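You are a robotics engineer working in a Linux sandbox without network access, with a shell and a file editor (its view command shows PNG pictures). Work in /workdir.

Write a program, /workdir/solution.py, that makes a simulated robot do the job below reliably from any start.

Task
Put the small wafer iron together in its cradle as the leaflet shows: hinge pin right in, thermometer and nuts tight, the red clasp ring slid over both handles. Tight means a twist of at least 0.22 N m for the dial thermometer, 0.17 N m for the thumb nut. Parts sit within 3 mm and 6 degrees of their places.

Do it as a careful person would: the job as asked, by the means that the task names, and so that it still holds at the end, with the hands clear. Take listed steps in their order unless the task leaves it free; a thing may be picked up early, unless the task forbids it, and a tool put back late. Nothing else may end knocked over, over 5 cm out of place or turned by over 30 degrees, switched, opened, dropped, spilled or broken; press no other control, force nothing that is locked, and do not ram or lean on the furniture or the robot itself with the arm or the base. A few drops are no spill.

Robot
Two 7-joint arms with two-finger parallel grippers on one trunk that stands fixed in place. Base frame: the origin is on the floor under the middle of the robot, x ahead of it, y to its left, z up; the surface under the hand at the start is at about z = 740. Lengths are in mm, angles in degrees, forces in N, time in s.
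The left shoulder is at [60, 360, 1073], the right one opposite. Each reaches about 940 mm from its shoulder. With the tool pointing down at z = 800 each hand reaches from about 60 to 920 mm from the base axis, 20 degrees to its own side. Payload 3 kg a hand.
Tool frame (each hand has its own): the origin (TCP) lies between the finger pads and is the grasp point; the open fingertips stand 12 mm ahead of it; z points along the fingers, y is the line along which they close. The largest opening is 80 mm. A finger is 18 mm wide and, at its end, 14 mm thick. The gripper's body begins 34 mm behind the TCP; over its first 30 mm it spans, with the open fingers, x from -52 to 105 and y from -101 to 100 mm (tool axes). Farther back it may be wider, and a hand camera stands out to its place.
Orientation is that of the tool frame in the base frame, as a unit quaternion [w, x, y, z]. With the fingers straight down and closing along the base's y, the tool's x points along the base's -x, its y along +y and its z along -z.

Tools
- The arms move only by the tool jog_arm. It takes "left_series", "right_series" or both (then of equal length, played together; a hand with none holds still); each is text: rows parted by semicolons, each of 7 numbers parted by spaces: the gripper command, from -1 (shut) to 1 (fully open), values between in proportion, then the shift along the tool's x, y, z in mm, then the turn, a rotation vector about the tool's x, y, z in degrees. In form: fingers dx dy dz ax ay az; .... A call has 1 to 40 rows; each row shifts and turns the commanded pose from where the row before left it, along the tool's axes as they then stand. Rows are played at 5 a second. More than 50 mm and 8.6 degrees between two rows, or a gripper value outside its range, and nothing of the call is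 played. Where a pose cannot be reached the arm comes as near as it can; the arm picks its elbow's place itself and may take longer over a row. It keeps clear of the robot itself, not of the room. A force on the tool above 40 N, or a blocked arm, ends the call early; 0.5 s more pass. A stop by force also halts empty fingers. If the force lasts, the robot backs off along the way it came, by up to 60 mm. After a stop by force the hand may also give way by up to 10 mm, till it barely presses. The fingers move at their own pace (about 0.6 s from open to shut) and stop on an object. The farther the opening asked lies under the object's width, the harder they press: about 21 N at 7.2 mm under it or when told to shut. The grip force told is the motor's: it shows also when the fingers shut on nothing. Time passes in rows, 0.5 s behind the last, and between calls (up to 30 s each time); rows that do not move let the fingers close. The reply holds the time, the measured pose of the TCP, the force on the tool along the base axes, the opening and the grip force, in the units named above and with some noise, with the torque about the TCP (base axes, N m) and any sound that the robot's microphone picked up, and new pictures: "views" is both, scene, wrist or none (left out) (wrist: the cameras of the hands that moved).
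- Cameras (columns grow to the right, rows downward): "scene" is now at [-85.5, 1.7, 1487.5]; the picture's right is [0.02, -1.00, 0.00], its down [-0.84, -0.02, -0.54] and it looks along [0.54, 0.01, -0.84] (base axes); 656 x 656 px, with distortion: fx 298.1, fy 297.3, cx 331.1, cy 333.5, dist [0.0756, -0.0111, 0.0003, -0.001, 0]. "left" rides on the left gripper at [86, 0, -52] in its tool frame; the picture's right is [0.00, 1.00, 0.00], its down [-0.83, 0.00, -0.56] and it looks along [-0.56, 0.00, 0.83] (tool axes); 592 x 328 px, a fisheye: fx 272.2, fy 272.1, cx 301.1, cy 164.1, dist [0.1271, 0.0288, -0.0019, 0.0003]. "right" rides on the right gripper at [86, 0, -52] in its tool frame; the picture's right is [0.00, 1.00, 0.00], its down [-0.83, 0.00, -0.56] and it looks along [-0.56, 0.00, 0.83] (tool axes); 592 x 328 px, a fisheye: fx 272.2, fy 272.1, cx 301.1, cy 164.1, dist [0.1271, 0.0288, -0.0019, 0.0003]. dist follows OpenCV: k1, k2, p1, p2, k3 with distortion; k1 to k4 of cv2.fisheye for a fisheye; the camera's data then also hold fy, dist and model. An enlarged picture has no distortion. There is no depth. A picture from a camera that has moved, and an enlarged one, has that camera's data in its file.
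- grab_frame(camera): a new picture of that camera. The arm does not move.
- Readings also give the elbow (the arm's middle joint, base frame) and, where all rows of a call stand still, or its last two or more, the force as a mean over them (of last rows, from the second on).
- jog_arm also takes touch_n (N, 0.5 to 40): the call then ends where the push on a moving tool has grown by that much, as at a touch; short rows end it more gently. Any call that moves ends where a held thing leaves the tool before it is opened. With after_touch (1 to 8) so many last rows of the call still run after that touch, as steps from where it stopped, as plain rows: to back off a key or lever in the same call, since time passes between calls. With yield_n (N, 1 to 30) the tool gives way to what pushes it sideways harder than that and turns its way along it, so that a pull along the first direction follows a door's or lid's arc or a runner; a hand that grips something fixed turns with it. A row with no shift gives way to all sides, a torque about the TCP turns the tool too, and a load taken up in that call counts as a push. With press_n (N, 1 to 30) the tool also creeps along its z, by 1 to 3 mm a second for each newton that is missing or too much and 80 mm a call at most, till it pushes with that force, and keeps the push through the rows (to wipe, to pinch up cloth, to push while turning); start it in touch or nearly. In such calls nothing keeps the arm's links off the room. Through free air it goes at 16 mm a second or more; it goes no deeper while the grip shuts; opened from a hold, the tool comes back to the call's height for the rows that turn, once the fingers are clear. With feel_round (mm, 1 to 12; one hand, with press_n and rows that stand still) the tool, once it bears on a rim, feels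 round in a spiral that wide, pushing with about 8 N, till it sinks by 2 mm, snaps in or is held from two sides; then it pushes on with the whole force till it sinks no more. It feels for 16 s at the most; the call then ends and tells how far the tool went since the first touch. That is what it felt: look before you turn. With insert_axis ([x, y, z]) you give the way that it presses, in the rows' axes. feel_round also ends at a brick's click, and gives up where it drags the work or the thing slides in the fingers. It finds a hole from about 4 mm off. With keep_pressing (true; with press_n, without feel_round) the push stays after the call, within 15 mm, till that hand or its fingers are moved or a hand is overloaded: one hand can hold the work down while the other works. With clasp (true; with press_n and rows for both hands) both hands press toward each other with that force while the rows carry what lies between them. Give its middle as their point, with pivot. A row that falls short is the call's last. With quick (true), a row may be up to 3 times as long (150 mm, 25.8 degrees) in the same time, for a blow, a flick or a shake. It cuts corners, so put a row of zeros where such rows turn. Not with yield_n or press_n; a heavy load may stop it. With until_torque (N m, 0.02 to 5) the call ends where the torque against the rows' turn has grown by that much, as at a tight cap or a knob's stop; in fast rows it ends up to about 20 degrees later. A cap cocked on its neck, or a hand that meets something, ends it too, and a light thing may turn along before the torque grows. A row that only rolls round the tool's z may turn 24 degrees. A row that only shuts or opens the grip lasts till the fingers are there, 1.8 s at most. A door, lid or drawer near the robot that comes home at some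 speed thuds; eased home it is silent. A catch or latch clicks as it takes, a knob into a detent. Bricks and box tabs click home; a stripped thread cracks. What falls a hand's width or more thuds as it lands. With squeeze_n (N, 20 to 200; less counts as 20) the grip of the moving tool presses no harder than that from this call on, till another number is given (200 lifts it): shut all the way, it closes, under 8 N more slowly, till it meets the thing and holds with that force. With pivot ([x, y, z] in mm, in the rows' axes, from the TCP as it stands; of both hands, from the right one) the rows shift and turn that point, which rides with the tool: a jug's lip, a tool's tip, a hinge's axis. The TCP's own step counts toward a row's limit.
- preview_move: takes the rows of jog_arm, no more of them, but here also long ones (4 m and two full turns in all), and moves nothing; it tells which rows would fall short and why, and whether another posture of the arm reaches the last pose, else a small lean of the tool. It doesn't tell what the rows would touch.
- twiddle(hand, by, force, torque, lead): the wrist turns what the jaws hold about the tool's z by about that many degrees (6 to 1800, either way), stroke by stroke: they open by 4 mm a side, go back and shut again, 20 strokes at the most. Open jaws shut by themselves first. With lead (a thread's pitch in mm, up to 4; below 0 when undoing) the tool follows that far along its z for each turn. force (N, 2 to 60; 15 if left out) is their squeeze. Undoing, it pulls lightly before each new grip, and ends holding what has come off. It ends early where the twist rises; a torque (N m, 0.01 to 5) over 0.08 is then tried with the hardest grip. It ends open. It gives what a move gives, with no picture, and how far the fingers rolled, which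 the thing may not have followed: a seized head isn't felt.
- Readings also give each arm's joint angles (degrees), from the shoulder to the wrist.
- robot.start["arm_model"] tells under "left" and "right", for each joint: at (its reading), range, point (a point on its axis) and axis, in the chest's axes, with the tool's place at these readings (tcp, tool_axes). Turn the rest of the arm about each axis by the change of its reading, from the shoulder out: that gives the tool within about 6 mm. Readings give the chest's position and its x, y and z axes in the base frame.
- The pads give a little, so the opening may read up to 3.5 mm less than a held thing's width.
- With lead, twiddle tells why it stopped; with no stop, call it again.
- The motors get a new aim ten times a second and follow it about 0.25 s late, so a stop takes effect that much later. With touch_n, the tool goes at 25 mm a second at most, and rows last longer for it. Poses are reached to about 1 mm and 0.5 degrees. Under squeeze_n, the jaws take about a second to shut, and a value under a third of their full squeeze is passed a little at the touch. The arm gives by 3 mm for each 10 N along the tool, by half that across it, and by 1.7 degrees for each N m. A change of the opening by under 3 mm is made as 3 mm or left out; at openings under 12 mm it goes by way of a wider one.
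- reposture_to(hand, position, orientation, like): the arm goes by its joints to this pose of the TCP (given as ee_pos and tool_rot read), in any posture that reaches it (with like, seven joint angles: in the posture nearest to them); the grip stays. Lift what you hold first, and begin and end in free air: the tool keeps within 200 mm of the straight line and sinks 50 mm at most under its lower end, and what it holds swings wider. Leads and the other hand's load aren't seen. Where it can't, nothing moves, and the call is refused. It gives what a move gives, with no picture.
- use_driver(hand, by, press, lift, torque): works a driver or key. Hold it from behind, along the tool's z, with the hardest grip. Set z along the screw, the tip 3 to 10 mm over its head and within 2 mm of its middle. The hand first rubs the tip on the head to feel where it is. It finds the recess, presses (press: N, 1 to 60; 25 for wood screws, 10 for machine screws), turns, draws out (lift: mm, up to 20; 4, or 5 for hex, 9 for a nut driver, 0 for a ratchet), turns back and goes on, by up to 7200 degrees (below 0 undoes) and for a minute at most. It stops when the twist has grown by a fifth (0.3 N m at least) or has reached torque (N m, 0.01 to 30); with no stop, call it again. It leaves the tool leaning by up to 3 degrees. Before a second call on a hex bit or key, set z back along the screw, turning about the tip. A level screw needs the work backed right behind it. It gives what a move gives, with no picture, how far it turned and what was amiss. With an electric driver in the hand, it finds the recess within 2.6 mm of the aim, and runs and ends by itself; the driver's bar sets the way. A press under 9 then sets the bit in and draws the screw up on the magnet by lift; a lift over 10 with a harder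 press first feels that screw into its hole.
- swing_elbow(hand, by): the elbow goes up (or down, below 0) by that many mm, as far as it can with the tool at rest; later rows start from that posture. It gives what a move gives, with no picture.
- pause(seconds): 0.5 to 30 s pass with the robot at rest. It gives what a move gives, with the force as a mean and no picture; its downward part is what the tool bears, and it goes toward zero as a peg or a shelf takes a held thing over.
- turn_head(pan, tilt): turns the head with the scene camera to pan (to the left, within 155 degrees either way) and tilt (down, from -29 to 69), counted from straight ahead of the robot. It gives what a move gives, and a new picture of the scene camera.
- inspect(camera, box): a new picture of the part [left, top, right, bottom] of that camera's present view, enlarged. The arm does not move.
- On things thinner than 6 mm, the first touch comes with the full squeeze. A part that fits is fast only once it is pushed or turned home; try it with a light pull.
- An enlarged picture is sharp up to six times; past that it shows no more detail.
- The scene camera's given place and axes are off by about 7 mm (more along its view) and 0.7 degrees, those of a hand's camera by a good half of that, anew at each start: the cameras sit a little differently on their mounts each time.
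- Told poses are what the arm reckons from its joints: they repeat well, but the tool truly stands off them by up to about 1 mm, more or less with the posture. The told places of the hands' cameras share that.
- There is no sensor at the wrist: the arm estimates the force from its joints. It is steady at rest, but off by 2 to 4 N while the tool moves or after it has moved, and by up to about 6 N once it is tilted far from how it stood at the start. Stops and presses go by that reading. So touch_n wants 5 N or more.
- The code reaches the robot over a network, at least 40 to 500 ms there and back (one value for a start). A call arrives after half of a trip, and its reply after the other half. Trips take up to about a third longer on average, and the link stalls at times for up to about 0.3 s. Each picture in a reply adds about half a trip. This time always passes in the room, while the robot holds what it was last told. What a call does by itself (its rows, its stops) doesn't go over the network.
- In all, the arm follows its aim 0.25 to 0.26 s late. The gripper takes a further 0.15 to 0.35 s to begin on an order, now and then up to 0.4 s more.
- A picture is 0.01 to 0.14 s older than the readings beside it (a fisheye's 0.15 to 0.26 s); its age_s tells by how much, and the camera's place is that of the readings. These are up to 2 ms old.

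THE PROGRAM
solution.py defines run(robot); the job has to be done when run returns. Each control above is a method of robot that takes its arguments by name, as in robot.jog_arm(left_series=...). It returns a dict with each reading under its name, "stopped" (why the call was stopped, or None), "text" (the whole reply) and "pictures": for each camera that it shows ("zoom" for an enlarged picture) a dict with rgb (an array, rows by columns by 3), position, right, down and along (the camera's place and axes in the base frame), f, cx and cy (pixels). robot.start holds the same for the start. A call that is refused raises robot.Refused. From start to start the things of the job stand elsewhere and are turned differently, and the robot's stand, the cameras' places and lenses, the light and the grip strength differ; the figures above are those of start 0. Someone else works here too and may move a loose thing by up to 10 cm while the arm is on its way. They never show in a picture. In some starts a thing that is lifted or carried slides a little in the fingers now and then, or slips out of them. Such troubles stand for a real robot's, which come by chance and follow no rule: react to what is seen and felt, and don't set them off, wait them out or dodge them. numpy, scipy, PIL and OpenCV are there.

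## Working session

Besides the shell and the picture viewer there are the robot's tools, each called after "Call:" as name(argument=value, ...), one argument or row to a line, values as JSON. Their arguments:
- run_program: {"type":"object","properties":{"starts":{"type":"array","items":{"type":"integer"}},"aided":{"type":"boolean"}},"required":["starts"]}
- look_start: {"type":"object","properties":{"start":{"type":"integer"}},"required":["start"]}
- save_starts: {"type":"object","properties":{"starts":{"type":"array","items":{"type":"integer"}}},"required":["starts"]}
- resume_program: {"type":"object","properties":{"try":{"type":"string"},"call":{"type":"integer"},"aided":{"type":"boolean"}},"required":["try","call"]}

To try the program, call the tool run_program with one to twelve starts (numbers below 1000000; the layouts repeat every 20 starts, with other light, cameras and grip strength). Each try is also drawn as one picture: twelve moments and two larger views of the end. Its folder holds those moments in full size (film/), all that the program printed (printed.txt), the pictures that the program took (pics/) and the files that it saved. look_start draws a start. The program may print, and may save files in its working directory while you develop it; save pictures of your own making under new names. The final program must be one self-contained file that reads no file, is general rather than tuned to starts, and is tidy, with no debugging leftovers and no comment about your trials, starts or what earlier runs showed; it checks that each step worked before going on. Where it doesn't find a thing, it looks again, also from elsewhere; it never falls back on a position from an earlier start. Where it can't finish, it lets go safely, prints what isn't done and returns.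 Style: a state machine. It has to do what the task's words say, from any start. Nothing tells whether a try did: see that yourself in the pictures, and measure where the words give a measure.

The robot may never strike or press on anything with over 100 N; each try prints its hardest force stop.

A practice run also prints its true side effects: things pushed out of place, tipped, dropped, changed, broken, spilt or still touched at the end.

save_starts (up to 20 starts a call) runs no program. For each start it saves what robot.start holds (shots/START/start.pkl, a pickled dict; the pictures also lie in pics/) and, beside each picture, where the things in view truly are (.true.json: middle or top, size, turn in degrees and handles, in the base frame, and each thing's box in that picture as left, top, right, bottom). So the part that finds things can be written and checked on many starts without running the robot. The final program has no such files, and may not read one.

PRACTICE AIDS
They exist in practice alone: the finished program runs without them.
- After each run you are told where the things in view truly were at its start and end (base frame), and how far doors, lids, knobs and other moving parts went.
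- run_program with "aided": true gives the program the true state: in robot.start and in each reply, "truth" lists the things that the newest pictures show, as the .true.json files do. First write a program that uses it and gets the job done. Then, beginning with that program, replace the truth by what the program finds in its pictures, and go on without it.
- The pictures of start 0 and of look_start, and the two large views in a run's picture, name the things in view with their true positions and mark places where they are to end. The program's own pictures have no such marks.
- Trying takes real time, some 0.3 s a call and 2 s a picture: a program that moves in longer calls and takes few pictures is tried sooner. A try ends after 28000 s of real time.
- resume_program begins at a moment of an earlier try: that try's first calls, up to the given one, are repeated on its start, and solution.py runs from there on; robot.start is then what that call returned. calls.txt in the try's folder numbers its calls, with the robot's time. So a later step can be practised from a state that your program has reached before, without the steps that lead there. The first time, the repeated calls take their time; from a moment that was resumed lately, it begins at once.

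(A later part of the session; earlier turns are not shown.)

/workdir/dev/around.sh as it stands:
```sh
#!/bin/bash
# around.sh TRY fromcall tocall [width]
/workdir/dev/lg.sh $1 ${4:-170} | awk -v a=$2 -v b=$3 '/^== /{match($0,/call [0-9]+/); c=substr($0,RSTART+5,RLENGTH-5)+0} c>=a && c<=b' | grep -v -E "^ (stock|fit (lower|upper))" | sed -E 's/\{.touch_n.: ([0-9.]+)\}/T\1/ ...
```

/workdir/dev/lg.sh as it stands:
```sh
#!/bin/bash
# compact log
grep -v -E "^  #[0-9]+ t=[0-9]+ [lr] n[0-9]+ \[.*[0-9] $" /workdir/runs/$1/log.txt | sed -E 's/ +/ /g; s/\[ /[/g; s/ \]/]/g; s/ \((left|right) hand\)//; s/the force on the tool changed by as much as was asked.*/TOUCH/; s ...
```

Call:
run_program(
  starts=[86,87,90,91,92,93,94,95,96,97,98,99],
)

```text
start 86: the program ran to its end; ended at 1294 s after 350 calls; force stops 0; side effects: none; picture: runs/032_start86/film.png
truly, at the start (base frame, mm): upper baking plate middle [550.0, 193.0, 766.0], turned -91.0 degrees; hinge pin middle [550.0, -90.0, 756.0], turned -87.0 degrees; heat cover middle [777.0, 365.0, 751.0], turned 87.0 degrees; handle grip middle [908.0, -318.0, 747.0], turned 31.0 degrees; clasp ring middle [698.0, -252.0, 754.0], turned -142.0 degrees; heat spacer middle [665.0, -186.0, 745.0], turned 122.0 degrees; heat spacer middle [586.0, -322.0, 745.0], turned -111.0 degrees; dial thermometer middle [801.0, -189.0, 752.0], turned -107.0 degrees; thumb nut middle [611.0, -153.0, 754.0], turned 41.0 degrees; thumb nut middle [606.0, -261.0, 752.0], turned 76.0 degrees; iron parts board middle [556.0, -154.0, 746.0], turned -87.0 degrees; small iron lower half middle [742.0, 45.0, 779.0], turned -90.0 degrees
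truly, at the end (base frame, mm): upper baking plate middle [742.0, 45.0, 801.0], turned -90.0 degrees; hinge pin middle [736.0, 221.0, 784.0], turned -91.0 degrees; heat cover middle [742.0, 126.0, 799.0], turned 72.0 degrees; handle grip middle [742.0, -48.0, 805.0], turned 90.0 degrees; clasp ring middle [743.0, -117.0, 778.0], turned -90.0 degrees; heat spacer middle [742.0, -18.0, 793.0], turned 167.0 degrees; heat spacer middle [743.0, -78.0, 793.0], turned -94.0 degrees; dial thermometer middle [742.0, 127.0, 822.0], turned -102.0 degrees; thumb nut middle [742.0, -18.0, 818.0], turned 40.0 degrees; thumb nut middle [742.0, -78.0, 818.0], turned -145.0 degrees; gas knob middle [521.0, 685.0, 768.0], turned -90.0 degrees; knob rest middle [527.0, 685.0, 746.0], turned -90.0 degrees; take-home box left back ear middle [539.0, -774.0, 741.0], turned to 0.0 degrees (shut 90.0, open 0.0); take-home box left lid wing middle [548.0, -668.0, 741.0], turned to 0.0 degrees (shut 90.0, open 0.0); burner cap middle [562.0, 585.0, 748.0], turned -90.0 degrees; burner cup middle [617.0, 655.0, 766.0], turned -90.0 degrees
truly, parts that move: take-home box left back ear turns from 90 (shut) to 0 (open) degrees: 0 at the start, 0 to 0 on the way, 0 at the end; take-home box left lid wing turns from 90 (shut) to 0 (open) degrees: 0 at the start, 0 to 0 on the way, 0 at the end; take-home box left side turns from 90 (shut) to 0 (open) degrees: 0 at the start, 0 to 0 on the way, 0 at the end; take-home box lid flap turns from 90 (shut) to 0 (open) degrees: 0 at the start, 0 to 0 on the way, 0 at the end; take-home box lid turns from 90 (shut) to 0 (open) degrees: 0 at the start, 0 to 0 on the way, 0 at the end; take-home box right lid wing turns from 90 (shut) to 0 (open) degrees: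 0 at the start, 0 to 0 on the way, 0 at the end
The wafer iron is put together.

start 87: the program ran to its end; ended at 1336 s after 355 calls; force stops 0; side effects: none; picture: runs/032_start87/film.png
truly, at the start (base frame, mm): upper baking plate middle [542.0, 263.0, 766.0], turned 101.0 degrees; hinge pin middle [563.0, -173.0, 756.0], turned -95.0 degrees; heat cover middle [741.0, 373.0, 751.0], turned -174.0 degrees; handle grip middle [723.0, -335.0, 747.0], turned -68.0 degrees; clasp ring middle [588.0, -422.0, 754.0], turned 125.0 degrees; heat spacer middle [484.0, -259.0, 753.0], turned -162.0 degrees; heat spacer middle [605.0, 8.0, 745.0], turned -14.0 degrees; dial thermometer middle [853.0, -283.0, 752.0], turned -124.0 degrees; thumb nut middle [568.0, -273.0, 754.0], turned 35.0 degrees; thumb nut middle [635.0, -390.0, 746.0], turned -162.0 degrees; iron parts board middle [560.0, -238.0, 746.0], turned -95.0 degrees; small iron lower half middle [742.0, -5.0, 779.0], turned -90.0 degrees; burner cap middle [562.0, 535.0, 748.0], turned -90.0 degrees; pan support middle [692.0, 577.0, 775.0], turned -90.0 degrees; pan support middle [732.0, 577.0, 775.0], turned -90.0 degrees; pan support middle [772.0, 577.0, 775.0], turned -90.0 degrees
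truly, at the end (base frame, mm): upper baking plate middle [742.0, -4.0, 801.0], turned -90.0 degrees; hinge pin middle [736.0, 171.0, 784.0], turned -90.0 degrees; heat cover middle [742.0, 77.0, 799.0], turned 179.0 degrees; handle grip middle [743.0, -97.0, 805.0], turned -90.0 degrees; clasp ring middle [743.0, -165.0, 778.0], turned -90.0 degrees; heat spacer middle [742.0, -127.0, 793.0], turned -29.0 degrees; dial thermometer middle [742.0, 78.0, 822.0], turned -55.0 degrees; thumb nut middle [742.0, -127.0, 818.0], turned 21.0 degrees; thumb nut middle [742.0, -67.0, 818.0], turned -148.0 degrees; gas knob middle [521.0, 635.0, 768.0], turned -90.0 degrees; knob rest middle [527.0, 635.0, 746.0], turned -90.0 degrees; take-home box left lid wing middle [549.0, -717.0, 741.0], turned to 0.0 degrees (shut 90.0, open 0.0); take-home box left back ear middle [539.0, -824.0, 741.0], turned to 0.0 degrees (shut 90.0, open 0.0); burner cap middle [562.0, 535.0, 748.0], turned -90.0 degrees; burner cup middle [617.0, 605.0, 766.0], turned -90.0 degrees
truly, parts that move: take-home box lid flap turns from 90 (shut) to 0 (open) degrees: 0 at the start, 0 to 0 on the way, 0 at the end; take-home box left lid wing turns from 90 (shut) to 0 (open) degrees: 0 at the start, 0 to 0 on the way, 0 at the end; take-home box left back ear turns from 90 (shut) to 0 (open) degrees: 0 at the start, 0 to 0 on the way, 0 at the end; take-home box lid turns from 90 (shut) to 0 (open) degrees: 0 at the start, 0 to 0 on the way, 0 at the end; take-home box right lid wing turns from 90 (shut) to 0 (open) degrees: 0 at the start, 0 to 0 on the way, 0 at the end
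[322] carry: the part has slipped out of the fingers
The wafer iron is put together.

start 90: the program ran to its end; ended at 1113 s after 335 calls; force stops 0; side effects: none; picture: runs/032_start90/film.png
truly, at the start (base frame, mm): upper baking plate middle [519.0, 160.0, 766.0], turned -90.0 degrees; hinge pin middle [497.0, -168.0, 756.0], turned -85.0 degrees; heat cover middle [731.0, 300.0, 751.0], turned -75.0 degrees; handle grip middle [667.0, -369.0, 747.0], turned 163.0 degrees; clasp ring middle [410.0, -306.0, 747.0], turned 172.0 degrees; heat spacer middle [518.0, -92.0, 745.0], turned -112.0 degrees; heat spacer middle [572.0, -295.0, 753.0], turned 163.0 degrees; dial thermometer middle [638.0, -270.0, 752.0], turned -115.0 degrees; thumb nut middle [518.0, -274.0, 754.0], turned 62.0 degrees; thumb nut middle [532.0, -325.0, 754.0], turned -100.0 degrees; small iron lower half middle [692.0, -5.0, 779.0], turned -90.0 degrees; iron parts board middle [506.0, -233.0, 746.0], turned -85.0 degrees; burner cap middle [512.0, 535.0, 748.0], turned -90.0 degrees
truly, at the end (base frame, mm): upper baking plate middle [692.0, -5.0, 801.0], turned -90.0 degrees; hinge pin middle [686.0, 171.0, 784.0], turned -91.0 degrees; heat cover middle [693.0, 76.0, 799.0], turned -105.0 degrees; handle grip middle [692.0, -98.0, 805.0], turned -91.0 degrees; clasp ring middle [691.0, -166.0, 778.0], turned -91.0 degrees; heat spacer middle [692.0, -68.0, 793.0], turned -98.0 degrees; heat spacer middle [691.0, -128.0, 793.0], turned 180.0 degrees; dial thermometer middle [692.0, 77.0, 822.0], turned -118.0 degrees; thumb nut middle [692.0, -128.0, 818.0], turned 46.0 degrees; thumb nut middle [692.0, -68.0, 818.0], turned -81.0 degrees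; gas knob middle [471.0, 635.0, 768.0], turned -90.0 degrees; knob rest middle [477.0, 635.0, 746.0], turned -90.0 degrees; take-home box left lid wing middle [499.0, -717.0, 741.0], turned to 0.0 degrees (shut 90.0, open 0.0); take-home box left back ear middle [489.0, -824.0, 741.0], turned to 0.0 degrees (shut 90.0, open 0.0); burner cup middle [567.0, 605.0, 766.0], turned -90.0 degrees; burner cap middle [512.0, 535.0, 748.0], turned -90.0 degrees
truly, parts that move: take-home box left lid wing turns from 90 (shut) to 0 (open) degrees: 0 at the start, 0 to 0 on the way, 0 at the end; take-home box left back ear turns from 90 (shut) to 0 (open) degrees: 0 at the start, 0 to 0 on the way, 0 at the end; take-home box left side turns from 90 (shut) to 0 (open) degrees: 0 at the start, 0 to 0 on the way, 0 at the end; take-home box lid turns from 90 (shut) to 0 (open) degrees: 0 at the start, 0 to 0 on the way, 0 at the end; take-home box lid flap turns from 90 (shut) to 0 (open) degrees: 0 at the start, 0 to 0 on the way, 0 at the end; take-home box right lid wing turns from 90 (shut) to 0 (open) degrees: 0 at the start, 0 to 0 on the way, 0 at the end
The wafer iron is put together.

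start 91: the program ran to its end; ended at 1277 s after 363 calls; force stops 0; side effects: none; picture: runs/032_start91/film.png
truly, at the start (base frame, mm): upper baking plate middle [524.0, -24.0, 766.0], turned 99.0 degrees; hinge pin middle [561.0, -317.0, 756.0], turned -92.0 degrees; heat cover middle [851.0, 227.0, 751.0], turned 51.0 degrees; handle grip middle [693.0, -384.0, 747.0], turned 93.0 degrees; clasp ring middle [458.0, -428.0, 747.0], turned 167.0 degrees; heat spacer middle [805.0, -155.0, 745.0], turned 174.0 degrees; heat spacer middle [792.0, -238.0, 745.0], turned 108.0 degrees; dial thermometer middle [765.0, -409.0, 752.0], turned 151.0 degrees; thumb nut middle [606.0, -420.0, 754.0], turned 35.0 degrees; thumb nut middle [556.0, -492.0, 752.0], turned 94.0 degrees; iron parts board middle [562.0, -382.0, 746.0], turned -92.0 degrees; small iron lower half middle [742.0, -105.0, 779.0], turned -90.0 degrees
truly, at the end (base frame, mm): upper baking plate middle [743.0, -107.0, 801.0], turned -91.0 degrees; hinge pin middle [739.0, 69.0, 784.0], turned -92.0 degrees; heat cover middle [744.0, -26.0, 799.0], turned -10.0 degrees; handle grip middle [741.0, -200.0, 805.0], turned 89.0 degrees; clasp ring middle [458.0, -428.0, 747.0], turned 167.0 degrees; heat spacer middle [742.0, -170.0, 793.0], turned -143.0 degrees; heat spacer middle [741.0, -230.0, 793.0], turned 168.0 degrees; dial thermometer middle [744.0, -25.0, 822.0], turned 164.0 degrees; thumb nut middle [742.0, -170.0, 818.0], turned 35.0 degrees; thumb nut middle [741.0, -230.0, 818.0], turned -135.0 degrees; iron parts board middle [562.0, -382.0, 746.0], turned -92.0 degrees; gas knob middle [521.0, 535.0, 768.0], turned -90.0 degrees; knob rest middle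 [527.0, 535.0, 746.0], turned -90.0 degrees; take-home box lid flap middle [652.0, -722.0, 741.0], turned to 0.0 degrees (shut 90.0, open 0.0); take-home box left lid wing middle [548.0, -818.0, 741.0], turned to 0.0 degrees (shut 90.0, open 0.0)
truly, parts that move: take-home box left lid wing turns from 90 (shut) to 0 (open) degrees: 0 at the start, 0 to 0 on the way, 0 at the end; take-home box left back ear turns from 90 (shut) to 0 (open) degrees: 0 at the start, 0 to 0 on the way, 0 at the end; take-home box lid flap turns from 90 (shut) to 0 (open) degrees: 0 at the start, 0 to 0 on the way, 0 at the end; take-home box right lid wing turns from 90 (shut) to 0 (open) degrees: 0 at the start, 0 to 0 on the way, 0 at the end; take-home box lid turns from 90 (shut) to 0 (open) degrees: 0 at the start, 0 to 0 on the way, 0 at the end
[120] grasp: something is in the way of the heat cover
[162] carry: the right arm did not get through: out of reach
[351] grasp: the right arm did not get through: out of reach
[355] search: the right arm did not get through: there is no free way
[357] survey: the right arm did not get through: there is no free way
[359] survey: the right arm did not get through: there is no free way
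[361] survey: the right arm did not get through: there is no free way
[363] survey: the right arm did not get through: there is no free way
dev stop 363

start 92: the program ran to its end; ended at 1123 s after 341 calls; force stops 0; side effects: none; picture: runs/032_start92/film.png
truly, at the start (base frame, mm): upper baking plate middle [334.0, 28.0, 766.0], turned -102.0 degrees; hinge pin middle [357.0, -294.0, 756.0], turned -87.0 degrees; heat cover middle [688.0, 202.0, 751.0], turned 178.0 degrees; handle grip middle [530.0, -472.0, 747.0], turned 57.0 degrees; clasp ring middle [296.0, -549.0, 754.0], turned 128.0 degrees; heat spacer middle [411.0, -495.0, 745.0], turned 103.0 degrees; heat spacer middle [477.0, -142.0, 745.0], turned 65.0 degrees; dial thermometer middle [525.0, -345.0, 752.0], turned -134.0 degrees; thumb nut middle [367.0, -392.0, 754.0], turned -2.0 degrees; thumb nut middle [378.0, -554.0, 746.0], turned -120.0 degrees; small iron lower half middle [542.0, -105.0, 779.0], turned -90.0 degrees; leaflet middle [761.0, -145.0, 873.0], turned -87.0 degrees; iron parts board middle [363.0, -359.0, 746.0], turned -87.0 degrees; take-home box lid flap middle [452.0, -722.0, 741.0], turned to 0.0 degrees (shut 90.0, open 0.0)
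truly, at the end (base frame, mm): upper baking plate middle [542.0, -105.0, 801.0], turned -90.0 degrees; hinge pin middle [537.0, 70.0, 784.0], turned -91.0 degrees; heat cover middle [542.0, -24.0, 799.0], turned 151.0 degrees; handle grip middle [541.0, -198.0, 805.0], turned 89.0 degrees; clasp ring middle [541.0, -266.0, 778.0], turned 90.0 degrees; heat spacer middle [542.0, -228.0, 793.0], turned 104.0 degrees; heat spacer middle [542.0, -169.0, 793.0], turned -86.0 degrees; dial thermometer middle [542.0, -23.0, 822.0], turned -128.0 degrees; thumb nut middle [541.0, -228.0, 818.0], turned 0.0 degrees; thumb nut middle [541.0, -168.0, 818.0], turned -90.0 degrees; gas knob middle [321.0, 535.0, 768.0], turned -90.0 degrees; take-home box left lid wing middle [348.0, -818.0, 741.0], turned to 0.0 degrees (shut 90.0, open 0.0); take-home box lid flap middle [452.0, -722.0, 741.0], turned to 0.0 degrees (shut 90.0, open 0.0); knob rest middle [327.0, 535.0, 746.0], turned -90.0 degrees; burner cup middle [417.0, 505.0, 766.0], turned -90.0 degrees; take-home box lid middle [452.0, -820.0, 741.0], turned to 0.0 degrees (shut 90.0, open 0.0)
truly, parts that move: take-home box lid flap turns from 90 (shut) to 0 (open) degrees: 0 at the start, 0 to 0 on the way, 0 at the end; take-home box left lid wing turns from 90 (shut) to 0 (open) degrees: 0 at the start, 0 to 0 on the way, 0 at the end; take-home box lid turns from 90 (shut) to 0 (open) degrees: 0 at the start, 0 to 0 on the way, 0 at the end; take-home box left back ear turns from 90 (shut) to 0 (open) degrees: 0 at the start, 0 to 0 on the way, 0 at the end; take-home box right lid wing turns from 90 (shut) to 0 (open) degrees: 0 at the start, 0 to 0 on the way, 0 at the end
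[96] grasp: the heat cover has been moved
The wafer iron is put together.

start 93: the program ran to its end; ended at 437 s after 169 calls; force stops 0; side effects: none; picture: runs/032_start93/film.png
truly, at the start (base frame, mm): upper baking plate middle [531.0, 185.0, 766.0], turned -90.0 degrees; hinge pin middle [526.0, -121.0, 756.0], turned -89.0 degrees; heat cover middle [734.0, 421.0, 751.0], turned 17.0 degrees; handle grip middle [777.0, -294.0, 747.0], turned -179.0 degrees; clasp ring middle [593.0, -422.0, 754.0], turned -3.0 degrees; heat spacer middle [457.0, -33.0, 745.0], turned 78.0 degrees; heat spacer middle [483.0, -359.0, 745.0], turned 63.0 degrees; dial thermometer middle [755.0, -225.0, 752.0], turned 159.0 degrees; thumb nut middle [545.0, -197.0, 754.0], turned -134.0 degrees; thumb nut middle [577.0, -248.0, 754.0], turned -89.0 degrees; small iron lower half middle [692.0, 45.0, 779.0], turned -90.0 degrees; iron parts board middle [529.0, -186.0, 746.0], turned -89.0 degrees; take-home box lid flap middle [602.0, -572.0, 741.0], turned to 0.0 degrees (shut 90.0, open 0.0); leaflet middle [925.0, -23.0, 873.0], turned -96.0 degrees
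truly, at the end (base frame, mm): upper baking plate middle [692.0, 44.0, 801.0], turned -89.0 degrees; hinge pin middle [684.0, 220.0, 784.0], turned -90.0 degrees; heat cover middle [691.0, 126.0, 799.0], turned 2.0 degrees; handle grip middle [777.0, -294.0, 747.0], turned -179.0 degrees; clasp ring middle [593.0, -422.0, 754.0], turned -3.0 degrees; heat spacer middle [457.0, -33.0, 745.0], turned 78.0 degrees; heat spacer middle [483.0, -359.0, 745.0], turned 63.0 degrees; dial thermometer middle [691.0, 126.0, 822.0], turned -155.0 degrees; thumb nut middle [545.0, -197.0, 754.0], turned -134.0 degrees; thumb nut middle [577.0, -248.0, 754.0], turned -89.0 degrees; iron parts board middle [529.0, -186.0, 746.0], turned -89.0 degrees; take-home box lid flap middle [602.0, -572.0, 741.0], turned to 0.0 degrees (shut 90.0, open 0.0); take-home box left lid wing middle [498.0, -668.0, 741.0], turned to 0.0 degrees (shut 90.0, open 0.0); take-home box left back ear middle [489.0, -774.0, 741.0], turned to 0.0 degrees (shut 90.0, open 0.0); take-home box lid middle [602.0, -670.0, 741.0], turned to 0.0 degrees (shut 90.0, open 0.0); take-home box left side middle [489.0, -882.0, 741.0], turned to 0.0 degrees (shut 90.0, open 0.0)
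truly, parts that move: take-home box lid flap turns from 90 (shut) to 0 (open) degrees: 0 at the start, 0 to 0 on the way, 0 at the end; take-home box left lid wing turns from 90 (shut) to 0 (open) degrees: 0 at the start, 0 to 0 on the way, 0 at the end; take-home box left back ear turns from 90 (shut) to 0 (open) degrees: 0 at the start, 0 to 0 on the way, 0 at the end; take-home box left side turns from 90 (shut) to 0 (open) degrees: 0 at the start, 0 to 0 on the way, 0 at the end; take-home box lid turns from 90 (shut) to 0 (open) degrees: 0 at the start, 0 to 0 on the way, 0 at the end
[154] measure: the left arm did not get through: out of reach
[157] choose: the left arm did not get through: out of reach
[160] choose: the left arm did not get through: out of reach
[163] choose: the left arm did not get through: out of reach
[166] choose: the left arm did not get through: out of reach
[169] choose: the left arm did not get through: out of reach
dev stop 169

start 94: the program ran to its end; ended at 1133 s after 333 calls; force stops 0; side effects: none; picture: runs/032_start94/film.png
truly, at the start (base frame, mm): upper baking plate middle [413.0, 116.0, 766.0], turned 93.0 degrees; hinge pin middle [449.0, -315.0, 756.0], turned -89.0 degrees; heat cover middle [651.0, 149.0, 751.0], turned 147.0 degrees; handle grip middle [705.0, -429.0, 747.0], turned -11.0 degrees; clasp ring middle [384.0, -462.0, 762.0], turned -75.0 degrees; heat spacer middle [539.0, -160.0, 745.0], turned 102.0 degrees; heat spacer middle [528.0, -457.0, 753.0], turned -46.0 degrees; dial thermometer middle [637.0, -345.0, 752.0], turned 111.0 degrees; thumb nut middle [493.0, -368.0, 754.0], turned -76.0 degrees; thumb nut middle [473.0, -473.0, 754.0], turned -111.0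 degrees; small iron lower half middle [642.0, -105.0, 779.0], turned -90.0 degrees; iron parts board middle [453.0, -380.0, 746.0], turned -89.0 degrees; leaflet middle [915.0, -112.0, 873.0], turned -85.0 degrees
truly, at the end (base frame, mm): upper baking plate middle [642.0, -106.0, 801.0], turned -90.0 degrees; hinge pin middle [636.0, 70.0, 784.0], turned -91.0 degrees; heat cover middle [643.0, -24.0, 799.0], turned 133.0 degrees; handle grip middle [642.0, -199.0, 805.0], turned 90.0 degrees; clasp ring middle [641.0, -266.0, 778.0], turned -90.0 degrees; heat spacer middle [642.0, -229.0, 793.0], turned 132.0 degrees; dial thermometer middle [643.0, -24.0, 822.0], turned 114.0 degrees; thumb nut middle [642.0, -169.0, 818.0], turned -74.0 degrees; thumb nut middle [642.0, -229.0, 818.0], turned -97.0 degrees; gas knob middle [421.0, 535.0, 768.0], turned -90.0 degrees; take-home box left lid wing middle [449.0, -817.0, 741.0], turned to 0.0 degrees (shut 90.0, open 0.0); knob rest middle [427.0, 535.0, 746.0], turned -90.0 degrees; take-home box lid flap middle [552.0, -722.0, 741.0], turned to 0.0 degrees (shut 90.0, open 0.0); burner cup middle [517.0, 505.0, 766.0], turned -90.0 degrees; take-home box left back ear middle [439.0, -924.0, 741.0], turned to 0.0 degrees (shut 90.0, open 0.0); take-home box lid middle [552.0, -820.0, 741.0], turned to 0.0 degrees (shut 90.0, open 0.0)
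truly, parts that move: take-home box left lid wing turns from 90 (shut) to 0 (open) degrees: 0 at the start, 0 to 0 on the way, 0 at the end; take-home box lid flap turns from 90 (shut) to 0 (open) degrees: 0 at the start, 0 to 0 on the way, 0 at the end; take-home box left back ear turns from 90 (shut) to 0 (open) degrees: 0 at the start, 0 to 0 on the way, 0 at the end; take-home box lid turns from 90 (shut) to 0 (open) degrees: 0 at the start, 0 to 0 on the way, 0 at the end
The wafer iron is put together.

start 95: the program ran to its end; ended at 1144 s after 326 calls; force stops 0; side effects: none; picture: runs/032_start95/film.png
truly, at the start (base frame, mm): upper baking plate middle [417.0, 190.0, 766.0], turned -105.0 degrees; hinge pin middle [462.0, -186.0, 756.0], turned -88.0 degrees; heat cover middle [699.0, 252.0, 751.0], turned -68.0 degrees; handle grip middle [609.0, -381.0, 747.0], turned -97.0 degrees; clasp ring middle [414.0, -432.0, 754.0], turned 19.0 degrees; heat spacer middle [798.0, -386.0, 745.0], turned 1.0 degrees; heat spacer middle [536.0, -274.0, 753.0], turned 158.0 degrees; dial thermometer middle [712.0, -331.0, 752.0], turned 79.0 degrees; thumb nut middle [497.0, -254.0, 754.0], turned -88.0 degrees; thumb nut middle [525.0, -362.0, 750.0], turned 158.0 degrees; iron parts board middle [467.0, -251.0, 746.0], turned -88.0 degrees; small iron lower half middle [642.0, -55.0, 779.0], turned -90.0 degrees; leaflet middle [875.0, -74.0, 873.0], turned -93.0 degrees
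truly, at the end (base frame, mm): upper baking plate middle [642.0, -55.0, 801.0], turned -90.0 degrees; hinge pin middle [634.0, 120.0, 784.0], turned -90.0 degrees; heat cover middle [642.0, 26.0, 799.0], turned -83.0 degrees; handle grip middle [642.0, -148.0, 805.0], turned -90.0 degrees; clasp ring middle [642.0, -216.0, 778.0], turned 90.0 degrees; heat spacer middle [642.0, -178.0, 793.0], turned 15.0 degrees; heat spacer middle [643.0, -118.0, 793.0], turned -153.0 degrees; dial thermometer middle [642.0, 27.0, 822.0], turned 90.0 degrees; thumb nut middle [643.0, -118.0, 818.0], turned -104.0 degrees; thumb nut middle [643.0, -178.0, 818.0], turned 105.0 degrees; gas knob middle [421.0, 585.0, 768.0], turned -90.0 degrees; take-home box left lid wing middle [449.0, -767.0, 741.0], turned to 0.0 degrees (shut 90.0, open 0.0); knob rest middle [427.0, 585.0, 746.0], turned -90.0 degrees; take-home box left back ear middle [439.0, -874.0, 741.0], turned to 0.0 degrees (shut 90.0, open 0.0); burner cup middle [517.0, 555.0, 766.0], turned -90.0 degrees; take-home box lid flap middle [552.0, -672.0, 741.0], turned to 0.0 degrees (shut 90.0, open 0.0)
truly, parts that move: take-home box left lid wing turns from 90 (shut) to 0 (open) degrees: 0 at the start, 0 to 0 on the way, 0 at the end; take-home box left back ear turns from 90 (shut) to 0 (open) degrees: 0 at the start, 0 to 0 on the way, 0 at the end; take-home box lid flap turns from 90 (shut) to 0 (open) degrees: 0 at the start, 0 to 0 on the way, 0 at the end; take-home box lid turns from 90 (shut) to 0 (open) degrees: 0 at the start, 0 to 0 on the way, 0 at the end
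[91] grasp: the part has slipped out of the fingers
[105] grasp: the heat cover has been moved
The wafer iron is put together.

start 96: the program ran to its end; ended at 1091 s after 333 calls; force stops 0; side effects: none; picture: runs/032_start96/film.png
truly, at the start (base frame, mm): upper baking plate middle [483.0, 225.0, 766.0], turned 79.0 degrees; hinge pin middle [524.0, -230.0, 756.0], turned -90.0 degrees; heat cover middle [687.0, 310.0, 751.0], turned 94.0 degrees; handle grip middle [531.0, -135.0, 747.0], turned 14.0 degrees; clasp ring middle [422.0, -380.0, 754.0], turned -71.0 degrees; heat spacer middle [564.0, -72.0, 745.0], turned 132.0 degrees; heat spacer middle [671.0, -388.0, 745.0], turned -150.0 degrees; dial thermometer middle [754.0, -353.0, 752.0], turned -31.0 degrees; thumb nut middle [557.0, -300.0, 754.0], turned -90.0 degrees; thumb nut middle [645.0, -343.0, 746.0], turned 86.0 degrees; iron parts board middle [527.0, -295.0, 746.0], turned -90.0 degrees; small iron lower half middle [692.0, -55.0, 779.0], turned -90.0 degrees
truly, at the end (base frame, mm): upper baking plate middle [693.0, -56.0, 801.0], turned -91.0 degrees; hinge pin middle [689.0, 119.0, 784.0], turned -91.0 degrees; heat cover middle [694.0, 25.0, 799.0], turned 63.0 degrees; handle grip middle [691.0, -150.0, 805.0], turned 89.0 degrees; clasp ring middle [690.0, -217.0, 778.0], turned -91.0 degrees; heat spacer middle [692.0, -119.0, 793.0], turned 119.0 degrees; heat spacer middle [691.0, -179.0, 793.0], turned -134.0 degrees; dial thermometer middle [694.0, 26.0, 822.0], turned -23.0 degrees; thumb nut middle [692.0, -119.0, 818.0], turned -88.0 degrees; thumb nut middle [691.0, -179.0, 818.0], turned 89.0 degrees; gas knob middle [471.0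, 585.0, 768.0], turned -90.0 degrees; knob rest middle [477.0, 585.0, 746.0], turned -90.0 degrees; take-home box left lid wing middle [499.0, -767.0, 741.0], turned to 0.0 degrees (shut 90.0, open 0.0); take-home box left back ear middle [489.0, -874.0, 741.0], turned to 0.0 degrees (shut 90.0, open 0.0); burner cup middle [567.0, 555.0, 766.0], turned -90.0 degrees; burner cap middle [512.0, 485.0, 748.0], turned -90.0 degrees
truly, parts that move: take-home box left lid wing turns from 90 (shut) to 0 (open) degrees: 0 at the start, 0 to 0 on the way, 0 at the end; take-home box left back ear turns from 90 (shut) to 0 (open) degrees: 0 at the start, 0 to 0 on the way, 0 at the end; take-home box lid flap turns from 90 (shut) to 0 (open) degrees: 0 at the start, 0 to 0 on the way, 0 at the end; take-home box lid turns from 90 (shut) to 0 (open) degrees: 0 at the start, 0 to 0 on the way, 0 at the end
The wafer iron is put together.

start 97: the program ran to its end; ended at 1289 s after 403 calls; force stops 0; side effects: none; picture: runs/032_start97/film.png
truly, at the start (base frame, mm): upper baking plate middle [415.0, 173.0, 766.0], turned -88.0 degrees; hinge pin middle [424.0, -123.0, 756.0], turned -95.0 degrees; heat cover middle [690.0, 332.0, 751.0], turned 6.0 degrees; handle grip middle [569.0, -257.0, 747.0], turned -87.0 degrees; clasp ring middle [362.0, -391.0, 754.0], turned -40.0 degrees; heat spacer middle [426.0, -91.0, 753.0], turned -2.0 degrees; heat spacer middle [470.0, -45.0, 745.0], turned -160.0 degrees; dial thermometer middle [660.0, -230.0, 752.0], turned 63.0 degrees; thumb nut middle [472.0, -201.0, 754.0], turned -68.0 degrees; thumb nut middle [469.0, -334.0, 746.0], turned -123.0 degrees; small iron lower half middle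 [592.0, 45.0, 779.0], turned -90.0 degrees; iron parts board middle [421.0, -188.0, 746.0], turned -95.0 degrees
truly, at the end (base frame, mm): upper baking plate middle [593.0, 43.0, 801.0], turned -91.0 degrees; hinge pin middle [589.0, 219.0, 784.0], turned -91.0 degrees; heat cover middle [594.0, 125.0, 799.0], turned -25.0 degrees; handle grip middle [591.0, -50.0, 805.0], turned -91.0 degrees; clasp ring middle [590.0, -117.0, 778.0], turned -91.0 degrees; heat spacer middle [591.0, -80.0, 793.0], turned 71.0 degrees; heat spacer middle [592.0, -20.0, 793.0], turned -144.0 degrees; dial thermometer middle [594.0, 125.0, 822.0], turned 86.0 degrees; thumb nut middle [591.0, -80.0, 818.0], turned -157.0 degrees; thumb nut middle [592.0, -20.0, 818.0], turned -104.0 degrees; gas knob middle [371.0, 685.0, 768.0], turned -90.0 degrees; knob rest middle [377.0, 685.0, 746.0], turned -90.0 degrees; take-home box left lid wing middle [398.0, -668.0, 741.0], turned to 0.0 degrees (shut 90.0, open 0.0); burner cup middle [467.0, 655.0, 766.0], turned -90.0 degrees; take-home box left back ear middle [389.0, -774.0, 741.0], turned to 0.0 degrees (shut 90.0, open 0.0); burner cap middle [412.0, 585.0, 748.0], turned -90.0 degrees
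truly, parts that move: take-home box left lid wing turns from 90 (shut) to 0 (open) degrees: 0 at the start, 0 to 0 on the way, 0 at the end; take-home box left back ear turns from 90 (shut) to 0 (open) degrees: 0 at the start, 0 to 0 on the way, 0 at the end; take-home box left side turns from 90 (shut) to 0 (open) degrees: 0 at the start, 0 to 0 on the way, 0 at the end; take-home box lid turns from 90 (shut) to 0 (open) degrees: 0 at the start, 0 to 0 on the way, 0 at the end; take-home box back wall turns from 90 (shut) to 0 (open) degrees: -0 at the start, -0 to -0 on the way, -0 at the end; take-home box lid flap turns from 90 (shut) to 0 (open) degrees: 0 at the start, 0 to 0 on the way, 0 at the end
[216] carry: the part has slipped out of the fingers
[301] carry: the part has slipped out of the fingers
The wafer iron is put together.

start 98: the program ran to its end; ended at 1150 s after 337 calls; force stops 0; side effects: none; picture: runs/032_start98/film.png
truly, at the start (base frame, mm): upper baking plate middle [470.0, 193.0, 766.0], turned -90.0 degrees; hinge pin middle [455.0, -118.0, 756.0], turned -88.0 degrees; heat cover middle [751.0, 359.0, 751.0], turned 88.0 degrees; handle grip middle [642.0, -311.0, 747.0], turned -22.0 degrees; clasp ring middle [388.0, -347.0, 754.0], turned -48.0 degrees; heat spacer middle [714.0, -11.0, 745.0], turned -10.0 degrees; heat spacer middle [370.0, 165.0, 745.0], turned 21.0 degrees; dial thermometer middle [711.0, -188.0, 752.0], turned 102.0 degrees; thumb nut middle [490.0, -187.0, 754.0], turned -88.0 degrees; thumb nut middle [509.0, -223.0, 754.0], turned -177.0 degrees; iron parts board middle [460.0, -183.0, 746.0], turned -88.0 degrees; small iron lower half middle [642.0, 45.0, 779.0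], turned -90.0 degrees; leaflet middle [917.0, 41.0, 873.0], turned -86.0 degrees
truly, at the end (base frame, mm): upper baking plate middle [641.0, 45.0, 801.0], turned -90.0 degrees; hinge pin middle [636.0, 221.0, 784.0], turned -91.0 degrees; heat cover middle [641.0, 127.0, 799.0], turned 73.0 degrees; handle grip middle [641.0, -48.0, 805.0], turned 90.0 degrees; clasp ring middle [640.0, -115.0, 778.0], turned -90.0 degrees; heat spacer middle [641.0, -18.0, 793.0], turned 35.0 degrees; heat spacer middle [641.0, -78.0, 793.0], turned 23.0 degrees; dial thermometer middle [641.0, 127.0, 822.0], turned 110.0 degrees; thumb nut middle [641.0, -18.0, 818.0], turned -107.0 degrees; thumb nut middle [641.0, -78.0, 818.0], turned -178.0 degrees; gas knob middle [421.0, 685.0, 768.0], turned -90.0 degrees; knob rest middle [427.0, 685.0, 746.0], turned -90.0 degrees; take-home box left lid wing middle [449.0, -667.0, 741.0], turned to 0.0 degrees (shut 90.0, open 0.0); take-home box left back ear middle [439.0, -774.0, 741.0], turned to 0.0 degrees (shut 90.0, open 0.0); burner cup middle [517.0, 655.0, 766.0], turned -90.0 degrees; burner cap middle [462.0, 585.0, 748.0], turned -90.0 degrees
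truly, parts that move: take-home box left lid wing turns from 90 (shut) to 0 (open) degrees: 0 at the start, 0 to 0 on the way, 0 at the end; take-home box left back ear turns from 90 (shut) to 0 (open) degrees: 0 at the start, 0 to 0 on the way, 0 at the end; take-home box left side turns from 90 (shut) to 0 (open) degrees: 0 at the start, 0 to 0 on the way, 0 at the end; take-home box lid turns from 90 (shut) to 0 (open) degrees: 0 at the start, 0 to 0 on the way, 0 at the end; take-home box back wall turns from 90 (shut) to 0 (open) degrees: -0 at the start, -0 to -0 on the way, -0 at the end; take-home box lid flap turns from 90 (shut) to 0 (open) degrees: 0 at the start, 0 to 0 on the way, 0 at the end; take-home box right lid wing turns from 90 (shut) to 0 (open) degrees: 0 at the start, 0 to 0 on the way, 0 at the end
The wafer iron is put together.

start 99: the program ran to its end; ended at 1245 s after 376 calls; force stops 0; side effects: none; picture: runs/032_start99/film.png
truly, at the start (base frame, mm): upper baking plate middle [378.0, 13.0, 766.0], turned -89.0 degrees; hinge pin middle [412.0, -278.0, 756.0], turned -93.0 degrees; heat cover middle [573.0, 210.0, 751.0], turned -55.0 degrees; handle grip middle [681.0, -463.0, 747.0], turned 90.0 degrees; clasp ring middle [413.0, -443.0, 762.0], turned 88.0 degrees; heat spacer middle [548.0, -271.0, 745.0], turned -45.0 degrees; heat spacer middle [476.0, -357.0, 753.0], turned 163.0 degrees; dial thermometer middle [599.0, -378.0, 752.0], turned -70.0 degrees; thumb nut middle [434.0, -370.0, 754.0], turned 22.0 degrees; thumb nut middle [454.0, -505.0, 746.0], turned 168.0 degrees; small iron lower half middle [592.0, -105.0, 779.0], turned -90.0 degrees; iron parts board middle [411.0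, -343.0, 746.0], turned -93.0 degrees; leaflet middle [821.0, -78.0, 873.0], turned -78.0 degrees
truly, at the end (base frame, mm): upper baking plate middle [592.0, -105.0, 801.0], turned -90.0 degrees; hinge pin middle [585.0, 71.0, 784.0], turned -91.0 degrees; heat cover middle [593.0, -23.0, 799.0], turned -114.0 degrees; handle grip middle [592.0, -198.0, 805.0], turned 90.0 degrees; clasp ring middle [591.0, -266.0, 778.0], turned 90.0 degrees; heat spacer middle [592.0, -168.0, 793.0], turned -45.0 degrees; heat spacer middle [592.0, -229.0, 793.0], turned 179.0 degrees; dial thermometer middle [592.0, -23.0, 822.0], turned -61.0 degrees; thumb nut middle [592.0, -228.0, 818.0], turned 7.0 degrees; thumb nut middle [592.0, -168.0, 818.0], turned -172.0 degrees; gas knob middle [371.0, 535.0, 768.0], turned -90.0 degrees; take-home box left lid wing middle [398.0, -818.0, 741.0], turned to 0.0 degrees (shut 90.0, open 0.0); knob rest middle [377.0, 535.0, 746.0], turned -90.0 degrees; take-home box lid flap middle [502.0, -722.0, 741.0], turned to 0.0 degrees (shut 90.0, open 0.0); burner cup middle [467.0, 505.0, 766.0], turned -90.0 degrees; take-home box lid middle [502.0, -820.0, 741.0], turned to 0.0 degrees (shut 90.0, open 0.0)
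truly, parts that move: take-home box left lid wing turns from 90 (shut) to 0 (open) degrees: 0 at the start, 0 to 0 on the way, 0 at the end; take-home box lid flap turns from 90 (shut) to 0 (open) degrees: 0 at the start, 0 to 0 on the way, 0 at the end; take-home box lid turns from 90 (shut) to 0 (open) degrees: 0 at the start, 0 to 0 on the way, 0 at the end; take-home box left back ear turns from 90 (shut) to 0 (open) degrees: 0 at the start, 0 to 0 on the way, 0 at the end; take-home box right lid wing turns from 90 (shut) to 0 (open) degrees: 0 at the start, 0 to 0 on the way, 0 at the end
[108] grasp: the heat cover has been moved
[122] grasp: the heat cover has been moved
[302] grasp: the thumb nut has been moved
The wafer iron is put together.
```

```bash
cd /workdir; awk '/call 14[5-9]|call 15[0-9]/{p=1} p' runs/032_start93/log.txt | grep -v -E "^    (fit|stock)" | sed -E 's/ +/ /g' | cut -c1-420 | head -30; echo; grep -E "^  #[0-9]+ t=[0-9]+ l " runs/032_start93/log.txt | awk -F'#' '{split($2,a," "); if (a[1]>70 && a[1]<155) print}' | sed -E 's/ +/ /g; s/err .* J/J/' | cut -c1-120 | tail -22
```

```text
== choose hinge pin (call 145)
 plan spacer 0.3s left 11.4 open 30.8 take [ 473. -352. 758.] yaw 149 sw [-0. 45.] put [682. -19. 803.] yaw 1 sw [ -0. -45.]
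== measure spacer (call 145)
 #146 t=408 l n18 [ 408.1 -314.7 889.7] err [ 2.64 -1.32 0.17] [-0.1 0. 0.4] F [-1.7 0.4 1. ] J [ 53 51 15 69 -13 62 39] w 65.7 0.1 
 #148 t=410 l n2 [ 406. -313.4 889.7] err [ 0.54 -0.02 0.17] [-0.1 0. -0. ] F [-1.1 -0.5 -0.3] J [ 53 51 15 70 -13 61 39] w 65.7 0.1 
 #150 t=413 l n9 [ 467.1 -325.8 804.1] err [-0.35 0.13 0.19] [-0. -0.2 0. ] F [-2.2 0.5 0.7] J [ 46 61 18 71 -22 36 5] w 65.7 0.0 
 #152 t=416 l n13 [ 385.1 -368.1 807.1] err [-0.09 0.11 -0.72] [-0.2 0.2 -0.2] F [-0.8 1.3 -0.6] J [ 79 65 -14 60 -21 51 92] w 65.7 0.0 
 plan spacer 0.2s right 1.8 open 30.8 take [ 483. -359. 754.] yaw 45 sw [0. 0.] put [692. -19. 802.] yaw 76 sw [-0. -0.]
 #154 t=421 l n33 [ 384.8 -368.1 899.9] err [ 84.8 -1068.1 -150.1] [ 1.2 -29.9 4.9] F [-1.4 0.8 -0.1] J [ 48 64 44 60 -72 74 103] w 65.7 0.1 left hand out of reach, approached as far as the arm can: row 4 (row 4: the arm would meet the other arm; short by 31.0 mm and 0.0 degrees)
 best spacer [51, 52] [ 482.8 -359. 744.9] z [0. 0.01 1. ] 0.83 of [0.83 0.82 0.82] 
!! trouble the left arm did not get through: out of reach
== recover spacer (call 154)
== choose spacer (call 156)
 plan spacer 0.2s right 1.8 open 30.8 take [ 483. -359. 754.] yaw 45 sw [0. 0.] put [692. -19. 802.] yaw 76 sw [-0. -0.]
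 #157 t=424 l n30 [ 385.1 -368. 899.9] err [ 85.1 -1068. -150.1] [ 1. -29.9 5. ] F [-1. 0.8 -0.5] J [ 48 64 44 60 -72 74 103] w 65.7 0.1 left hand out of reach, approached as far as the arm can: row 1 (row 1: the arm would meet the other arm; short by 30.0 mm and 0.0 degrees)
!! trouble the left arm did not get through: out of reach
== recover spacer (call 157)
== choose spacer (call 159)
 plan spacer 0.2s right 1.8 open 30.8 take [ 483. -359. 754.] yaw 45 sw [0. 0.] put [692. -19. 802.] yaw 76 sw [-0. -0.]
 #160 t=428 l n30 [ 385.1 -368. 899.9] err [ 85.1 -1068. -150.1] [ 1. -29.9 5. ] F [-1.1 0.8 -0.4] J [ 48 64 44 60 -72 74 103] w 65.7 0.1 left hand out of reach, approached as far as the arm can: row 1 (row 1: the arm would meet the other arm; short by 30.0 mm and 0.0 degrees)
!! trouble the left arm did not get through: out of reach
== recover spacer (call 160)
== choose spacer (call 162)
 plan spacer 0.2s right 1.8 open 30.8 take [ 483. -359. 754.] yaw 45 sw [0. 0.] put [692. -19. 802.] yaw 76 sw [-0. -0.]
 #163 t=431 l n30 [ 385.1 -368. 899.9] err [ 85.1 -1068. -150.1] [ 1.2 -29.9 5. ] F [-1. 0.8 -0.4] J [ 48 64 44 60 -72 74 103] w 65.7 0.1 left hand out of reach, approached as far as the arm can: row 1 (row 1: the arm would meet the other arm; short by 30.0 mm and 0.0 degrees)
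!! trouble the left arm did not get through: out of reach
== recover spacer (call 163)
== choose spacer (call 165)
 plan spacer 0.2s right 1.8 open 30.8 take [ 483. -359. 754.] yaw 45 sw [0. 0.] put [692. -19. 802.] yaw 76 sw [-0. -0.]
 #166 t=434 l n30 [ 385.1 -368. 899.9] err [ 85.1 -1068. -150.1] [ 1. -29.9 5. ] F [-1. 0.8 -0.4] J [ 48 64 44 60 -72 74 103] w 65.7 0.1 left hand out of reach, approached as far as the arm can: row 1 (row 1: the arm would meet the other arm; short by 30.0 mm and 0.0 degrees)

 #119 t=245 l n22 [534. -2. 926.] J [-14 30 54 115 -32 51 40] w 38.4 0.0 
 #121 t=248 l n8 [572.3 -15.7 850.8] J [ -9 46 50 105 -45 52 11] w 38.4 0.0 
 #123 t=252 l n13 [572.7 -16. 851. ] J [ 0 40 40 106 -34 47 74] w 38.4 0.1 
 #125 t=256 l n18 [572.6 -16.5 808.3] J [-10 54 52 103 -54 52 -22] w 57.4 0.1 
 #127 t=258 l n3 [573.6 -16.1 796. ] J [ -9 55 51 103 -55 51 -22] w 57.4 0.0 
 #128 t=261 l n13 {'touch_n': 8} [573.7 -16. 763.7] J [ -7 58 48 101 -57 48 -21] w 57.4 0.2 
 #129 t=263 l n1 [573.7 -15.9 763.7] J [ -7 58 48 101 -57 48 -21] w 42.7 41.8 
 #130 t=265 l n7 [573.1 -16. 788.7] J [ -9 56 50 102 -56 51 -21] w 42.7 41.7 
 #131 t=268 l n11 [694.1 125.9 866.1] J [-20 50 50 95 -45 57 -16] w 42.7 41.2 
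 #134 t=270 l n3 [694.1 124.7 854.4] J [-20 51 49 94 -45 56 -16] w 42.7 41.7 
 #135 t=271 l n2 [694.2 125.9 851.8] J [-20 52 49 94 -45 56 -16] w 42.7 42.5 
 #136 t=272 l n3 [694.3 124.6 851.5] J [-19 52 49 94 -45 56 -16] w 42.7 41.6 
 #137 t=273 l n3 [694.2 125.1 851.9] J [-20 51 49 94 -45 56 -16] w 42.7 41.7 
 #138 t=276 l n18 {'touch_n': 7.0} [693.8 125.4 837.9] J [-19 53 48 94 -46 55 -16] w 42.7 42.1 stopped in row 11 (left h
 #141 t=398 l n1 [690.8 125.9 834.6] J [ 5 40 17 98 -17 44 -57] w 65.7 0.1 
 #142 t=400 l n6 [690.1 125.7 879.8] J [ 4 36 19 98 -15 48 -58] w 65.7 0.0 
 #144 t=403 l n6 [703.4 182.9 912. ] J [ 2 32 15 99 -10 50 -44] w 65.7 0.0 
 #146 t=408 l n18 [ 408.1 -314.7 889.7] J [ 53 51 15 69 -13 62 39] w 65.7 0.1 
 #148 t=410 l n2 [ 406. -313.4 889.7] J [ 53 51 15 70 -13 61 39] w 65.7 0.1 
 #150 t=413 l n9 [ 467.1 -325.8 804.1] J [ 46 61 18 71 -22 36 5] w 65.7 0.0 
 #152 t=416 l n13 [ 385.1 -368.1 807.1] J [ 79 65 -14 60 -21 51 92] w 65.7 0.0 
 #154 t=421 l n33 [ 384.8 -368.1 899.9] J [ 48 64 44 60 -72 74 103] w 65.7 0.1 left hand out of reach, approached as far
```

```bash
cd /workdir; grep -E "^(==|!!)|^  #" runs/032_start91/log.txt | awk '/^== /{match($0,/call [0-9]+/); c=substr($0,RSTART+5,RLENGTH-5)+0} (c>=150 && c<=166) || (c>=338 && c<358)' | sed -E 's/ +/ /g' | cut -c1-400; dev/around.sh 032_start91 108 124 200
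```

```text
== grasp thermometer (call 155)
 #156 t=376 r n5 [ 764.8 -408.2 809.2] err [-0.19 0.37 0.6 ] [ 0. -0.1 0. ] F [-0.7 -0.1 -0.3] J [ 137 -65 -126 84 -56 61 -22] w 56.8 0.0 
 #158 t=378 r n3 [ 764.5 -409.5 794.6] err [ 0.03 -0.61 -1.09] [ 0. -0.1 0. ] F [-0.8 -0.8 -1.2] J [ 137 -66 -127 84 -57 60 -22] w 56.8 0.1 
 #159 t=382 r n13 {'touch_n': 8} [ 764.1 -409.3 764.3] err [-0.37 -0.41 0.61] [ 0. -0.1 0. ] F [-0.6 0.2 -1. ] J [ 138 -69 -129 82 -59 58 -21] w 56.8 0.0 
 #160 t=383 r n1 [ 764.1 -409.3 764.3] err [-0.37 -0.41 0.61] [ 0. -0.1 0. ] F [-0.5 0.1 -1. ] J [ 138 -69 -129 82 -59 58 -21] w 42.7 25.6 
 #161 t=386 r n7 [ 764.6 -409.5 789.2] err [ 0.13 -0.61 0.51] [ 0. -0.1 0. ] F [-0.9 -0.7 -1.2] J [ 137 -67 -127 83 -58 60 -21] w 42.7 26.1 
== carry thermometer (call 161)
 #162 t=390 r n21 [743.9 -49.9 865.9] err [ 0.72 -25.19 -0.68] [-0.1 -0.1 -1.9] F [ 0.2 -0.7 -2. ] J [164 -90 -90 68 -90 90 -21] w 42.5 25.1 right hand out of reach, approached as far as the arm can: row 19 (row 19: joint 1 at its end (1 is at the shoulder); short by 24.0 mm and 2.0 degrees)
!! trouble the right arm did not get through: out of reach
== recover thermometer (call 162)
 #165 t=401 r n36 [ 299.2 -700.3 1050. ] err [-0.8 -0.3 0. ] [-0.1 -0.1 0. ] F [-0.5 -0.4 -1.2] J [ 34 -81 -64 138 -65 100 -4] w 42.5 25.3 
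== carry thermometer (call 165)
 #166 t=411 r n37 [744.4 -24.7 867.5] err [1.22 0.01 0.92] [-0. 0. -0.3] F [-1.3 -0.6 -1.8] J [ 34 53 -12 68 11 60 -53] w 42.5 24.5 
 #169 t=414 r n4 [742.4 -26.1 855.6] err [-0.74 0.05 0.18] [-0.1 0. -0.2] F [-0.7 -1.1 -1.8] J [ 33 54 -11 69 10 58 -54] w 42.5 25.1 
 #170 t=415 r n2 [743.6 -26.3 852.3] err [ 0.46 -0.15 -0.12] [-0.1 0. -0.2] F [-0.6 -0.4 -2.1] J [ 33 54 -11 68 10 58 -54] w 42.5 25.2 
 #171 t=417 r n3 [743.6 -26.3 852.1] err [ 0.46 -0.15 -0.32] [-0.1 0. -0.2] F [ 0.4 -0.4 -2.1] J [ 33 54 -11 68 10 58 -54] w 42.5 25.2 
 #172 t=418 r n3 [742.1 -26.2 852.5] err [-1.04 -0.05 0.08] [-0.1 0. -0.2] F [-0.3 -0.8 -2.1] J [ 33 54 -11 69 10 58 -54] w 42.5 25.1 
 #173 t=420 r n3 [743.4 -26.4 851.9] err [ 0.26 -0.25 -0.52] [-0.1 0. -0.2] F [-0.9 -0.5 -2. ] J [ 33 54 -11 68 10 58 -54] w 42.5 25.6 
 #174 t=421 r n3 [743.4 -26.4 852.2] err [ 0.26 -0.25 -0.22] [-0.1 0. -0.2] F [-0.5 -0.6 -1.7] J [ 33 54 -11 68 10 58 -54] w 42.5 25.6 
 #175 t=422 r n3 [743.5 -26.4 851.8] err [ 0.36 -0.25 -0.62] [-0.1 0. -0.2] F [-0.6 -1. -0.3] J [ 33 54 -11 68 10 58 -54] w 42.5 25.5 
== choose clasp ring (call 344)
== measure clasp ring (call 344)
 #345 t=1237 r n17 [ 414.9 -423.8 918.9] err [ 0.19 0.01 -0.82] [ 0.1 0.1 -0.1] F [ 0.4 -1.3 -1.3] J [ 0 -16 -12 162 -6 34 -1] w 21.9 0.0 
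 #347 t=1241 r n8 [ 459.2 -429.3 840.8] err [-0.2 0.12 0.17] [-0.1 0. -0.1] F [-0.6 -1.2 -0.9] J [ 0 5 -9 155 2 20 29] w 21.9 0.0 
 #349 t=1245 r n13 [ 459.9 -427.2 841.1] err [ 0.3 -0.14 0.47] [ 0.1 0.1 -0.1] F [-0.5 -1.1 -1.6] J [ -6 5 -3 155 1 20 -40] w 21.9 0.1 
== grasp clasp ring (call 350)
 #351 t=1259 r n24 [ 416.8 -418.4 791.1] err [0.97 0.78 1.49] [ 0.2 1.1 -3. ] F [-2.2 -0.1 1.8] J [-102 48 65 164 -163 47 -63] w 37.9 0.0 right hand out of reach, approached as far as the arm can: row 22 (row 22: joint 5 at its end (1 is at the shoulder); short by 2.0 mm and 3.0 degrees)
!! trouble the right arm did not get through: out of reach
== recover clasp ring (call 351)
 #354 t=1263 r n1 [ 417. -418.9 790.6] err [ 0. 0. -0.1] [-0. 0. -0.] F [-3.1 -0.4 1. ] J [-102 48 65 164 -163 47 -62] w 37.9 0.1 
 #355 t=1265 r n6 [ 386.3 -410.8 823. ] err [-0.49 0.27 -0.12] [ 0. 0. -0.] F [-1. -0.1 0.7] J [-115 43 76 171 -160 43 -62] w 37.9 0.1 
== search clasp ring (call 355)
!! trouble the right arm did not get through: there is no free way
== recover clasp ring (call 355)
== survey clasp ring (call 357)
!! trouble the right arm did not get through: there is no free way
== recover clasp ring (call 357)
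== check hinge pin @108
 track lower half [39] [0.29 0.39 -0.04] [-0. 0.01 -0.15] 0.62 0.2s
 best hinge pin [39] [736.6 69.8 784.4] z [1. -0. -0.] 0.76 of [0.75 0.73 0.73] [0.3 0.5]
== choose hinge pin @109
 plan heat cover 0.2s left 3.7 open 46 take [848. 229. 762.] yaw -45 sw [0. -30.] put [741. -21. 810.] yaw -75 sw [0. -30.]
== measure heat cover @110
 plan heat cover 0.2s left 3.7 open 46 take [848. 230. 762.] yaw -45 sw [-0. -30.] put [741. -21. 810.] yaw -75 sw [0. -30.]
 best heat cover [41, 42] [850.9 227.3 751.4] z [-0. -0. 1.] 0.72 of [0.72] 
== grasp heat cover @116
 fit heat cover [43] [0.4 0.19 -0.3 0. 0. -0.] 0.54
 #120 t=300 l n13 T8 [848.5 229.7 764.4] err [-0.22 -0.3 2.88] [0.2 0.2 -0.] F [0.9 -1.8 3.4] J [-13 67 28 75 -8 20 -44] w 46.1 0.1 TOUCH
!! trouble something is in the way of the heat cover
== recover heat cover @120
== search heat cover @124
```

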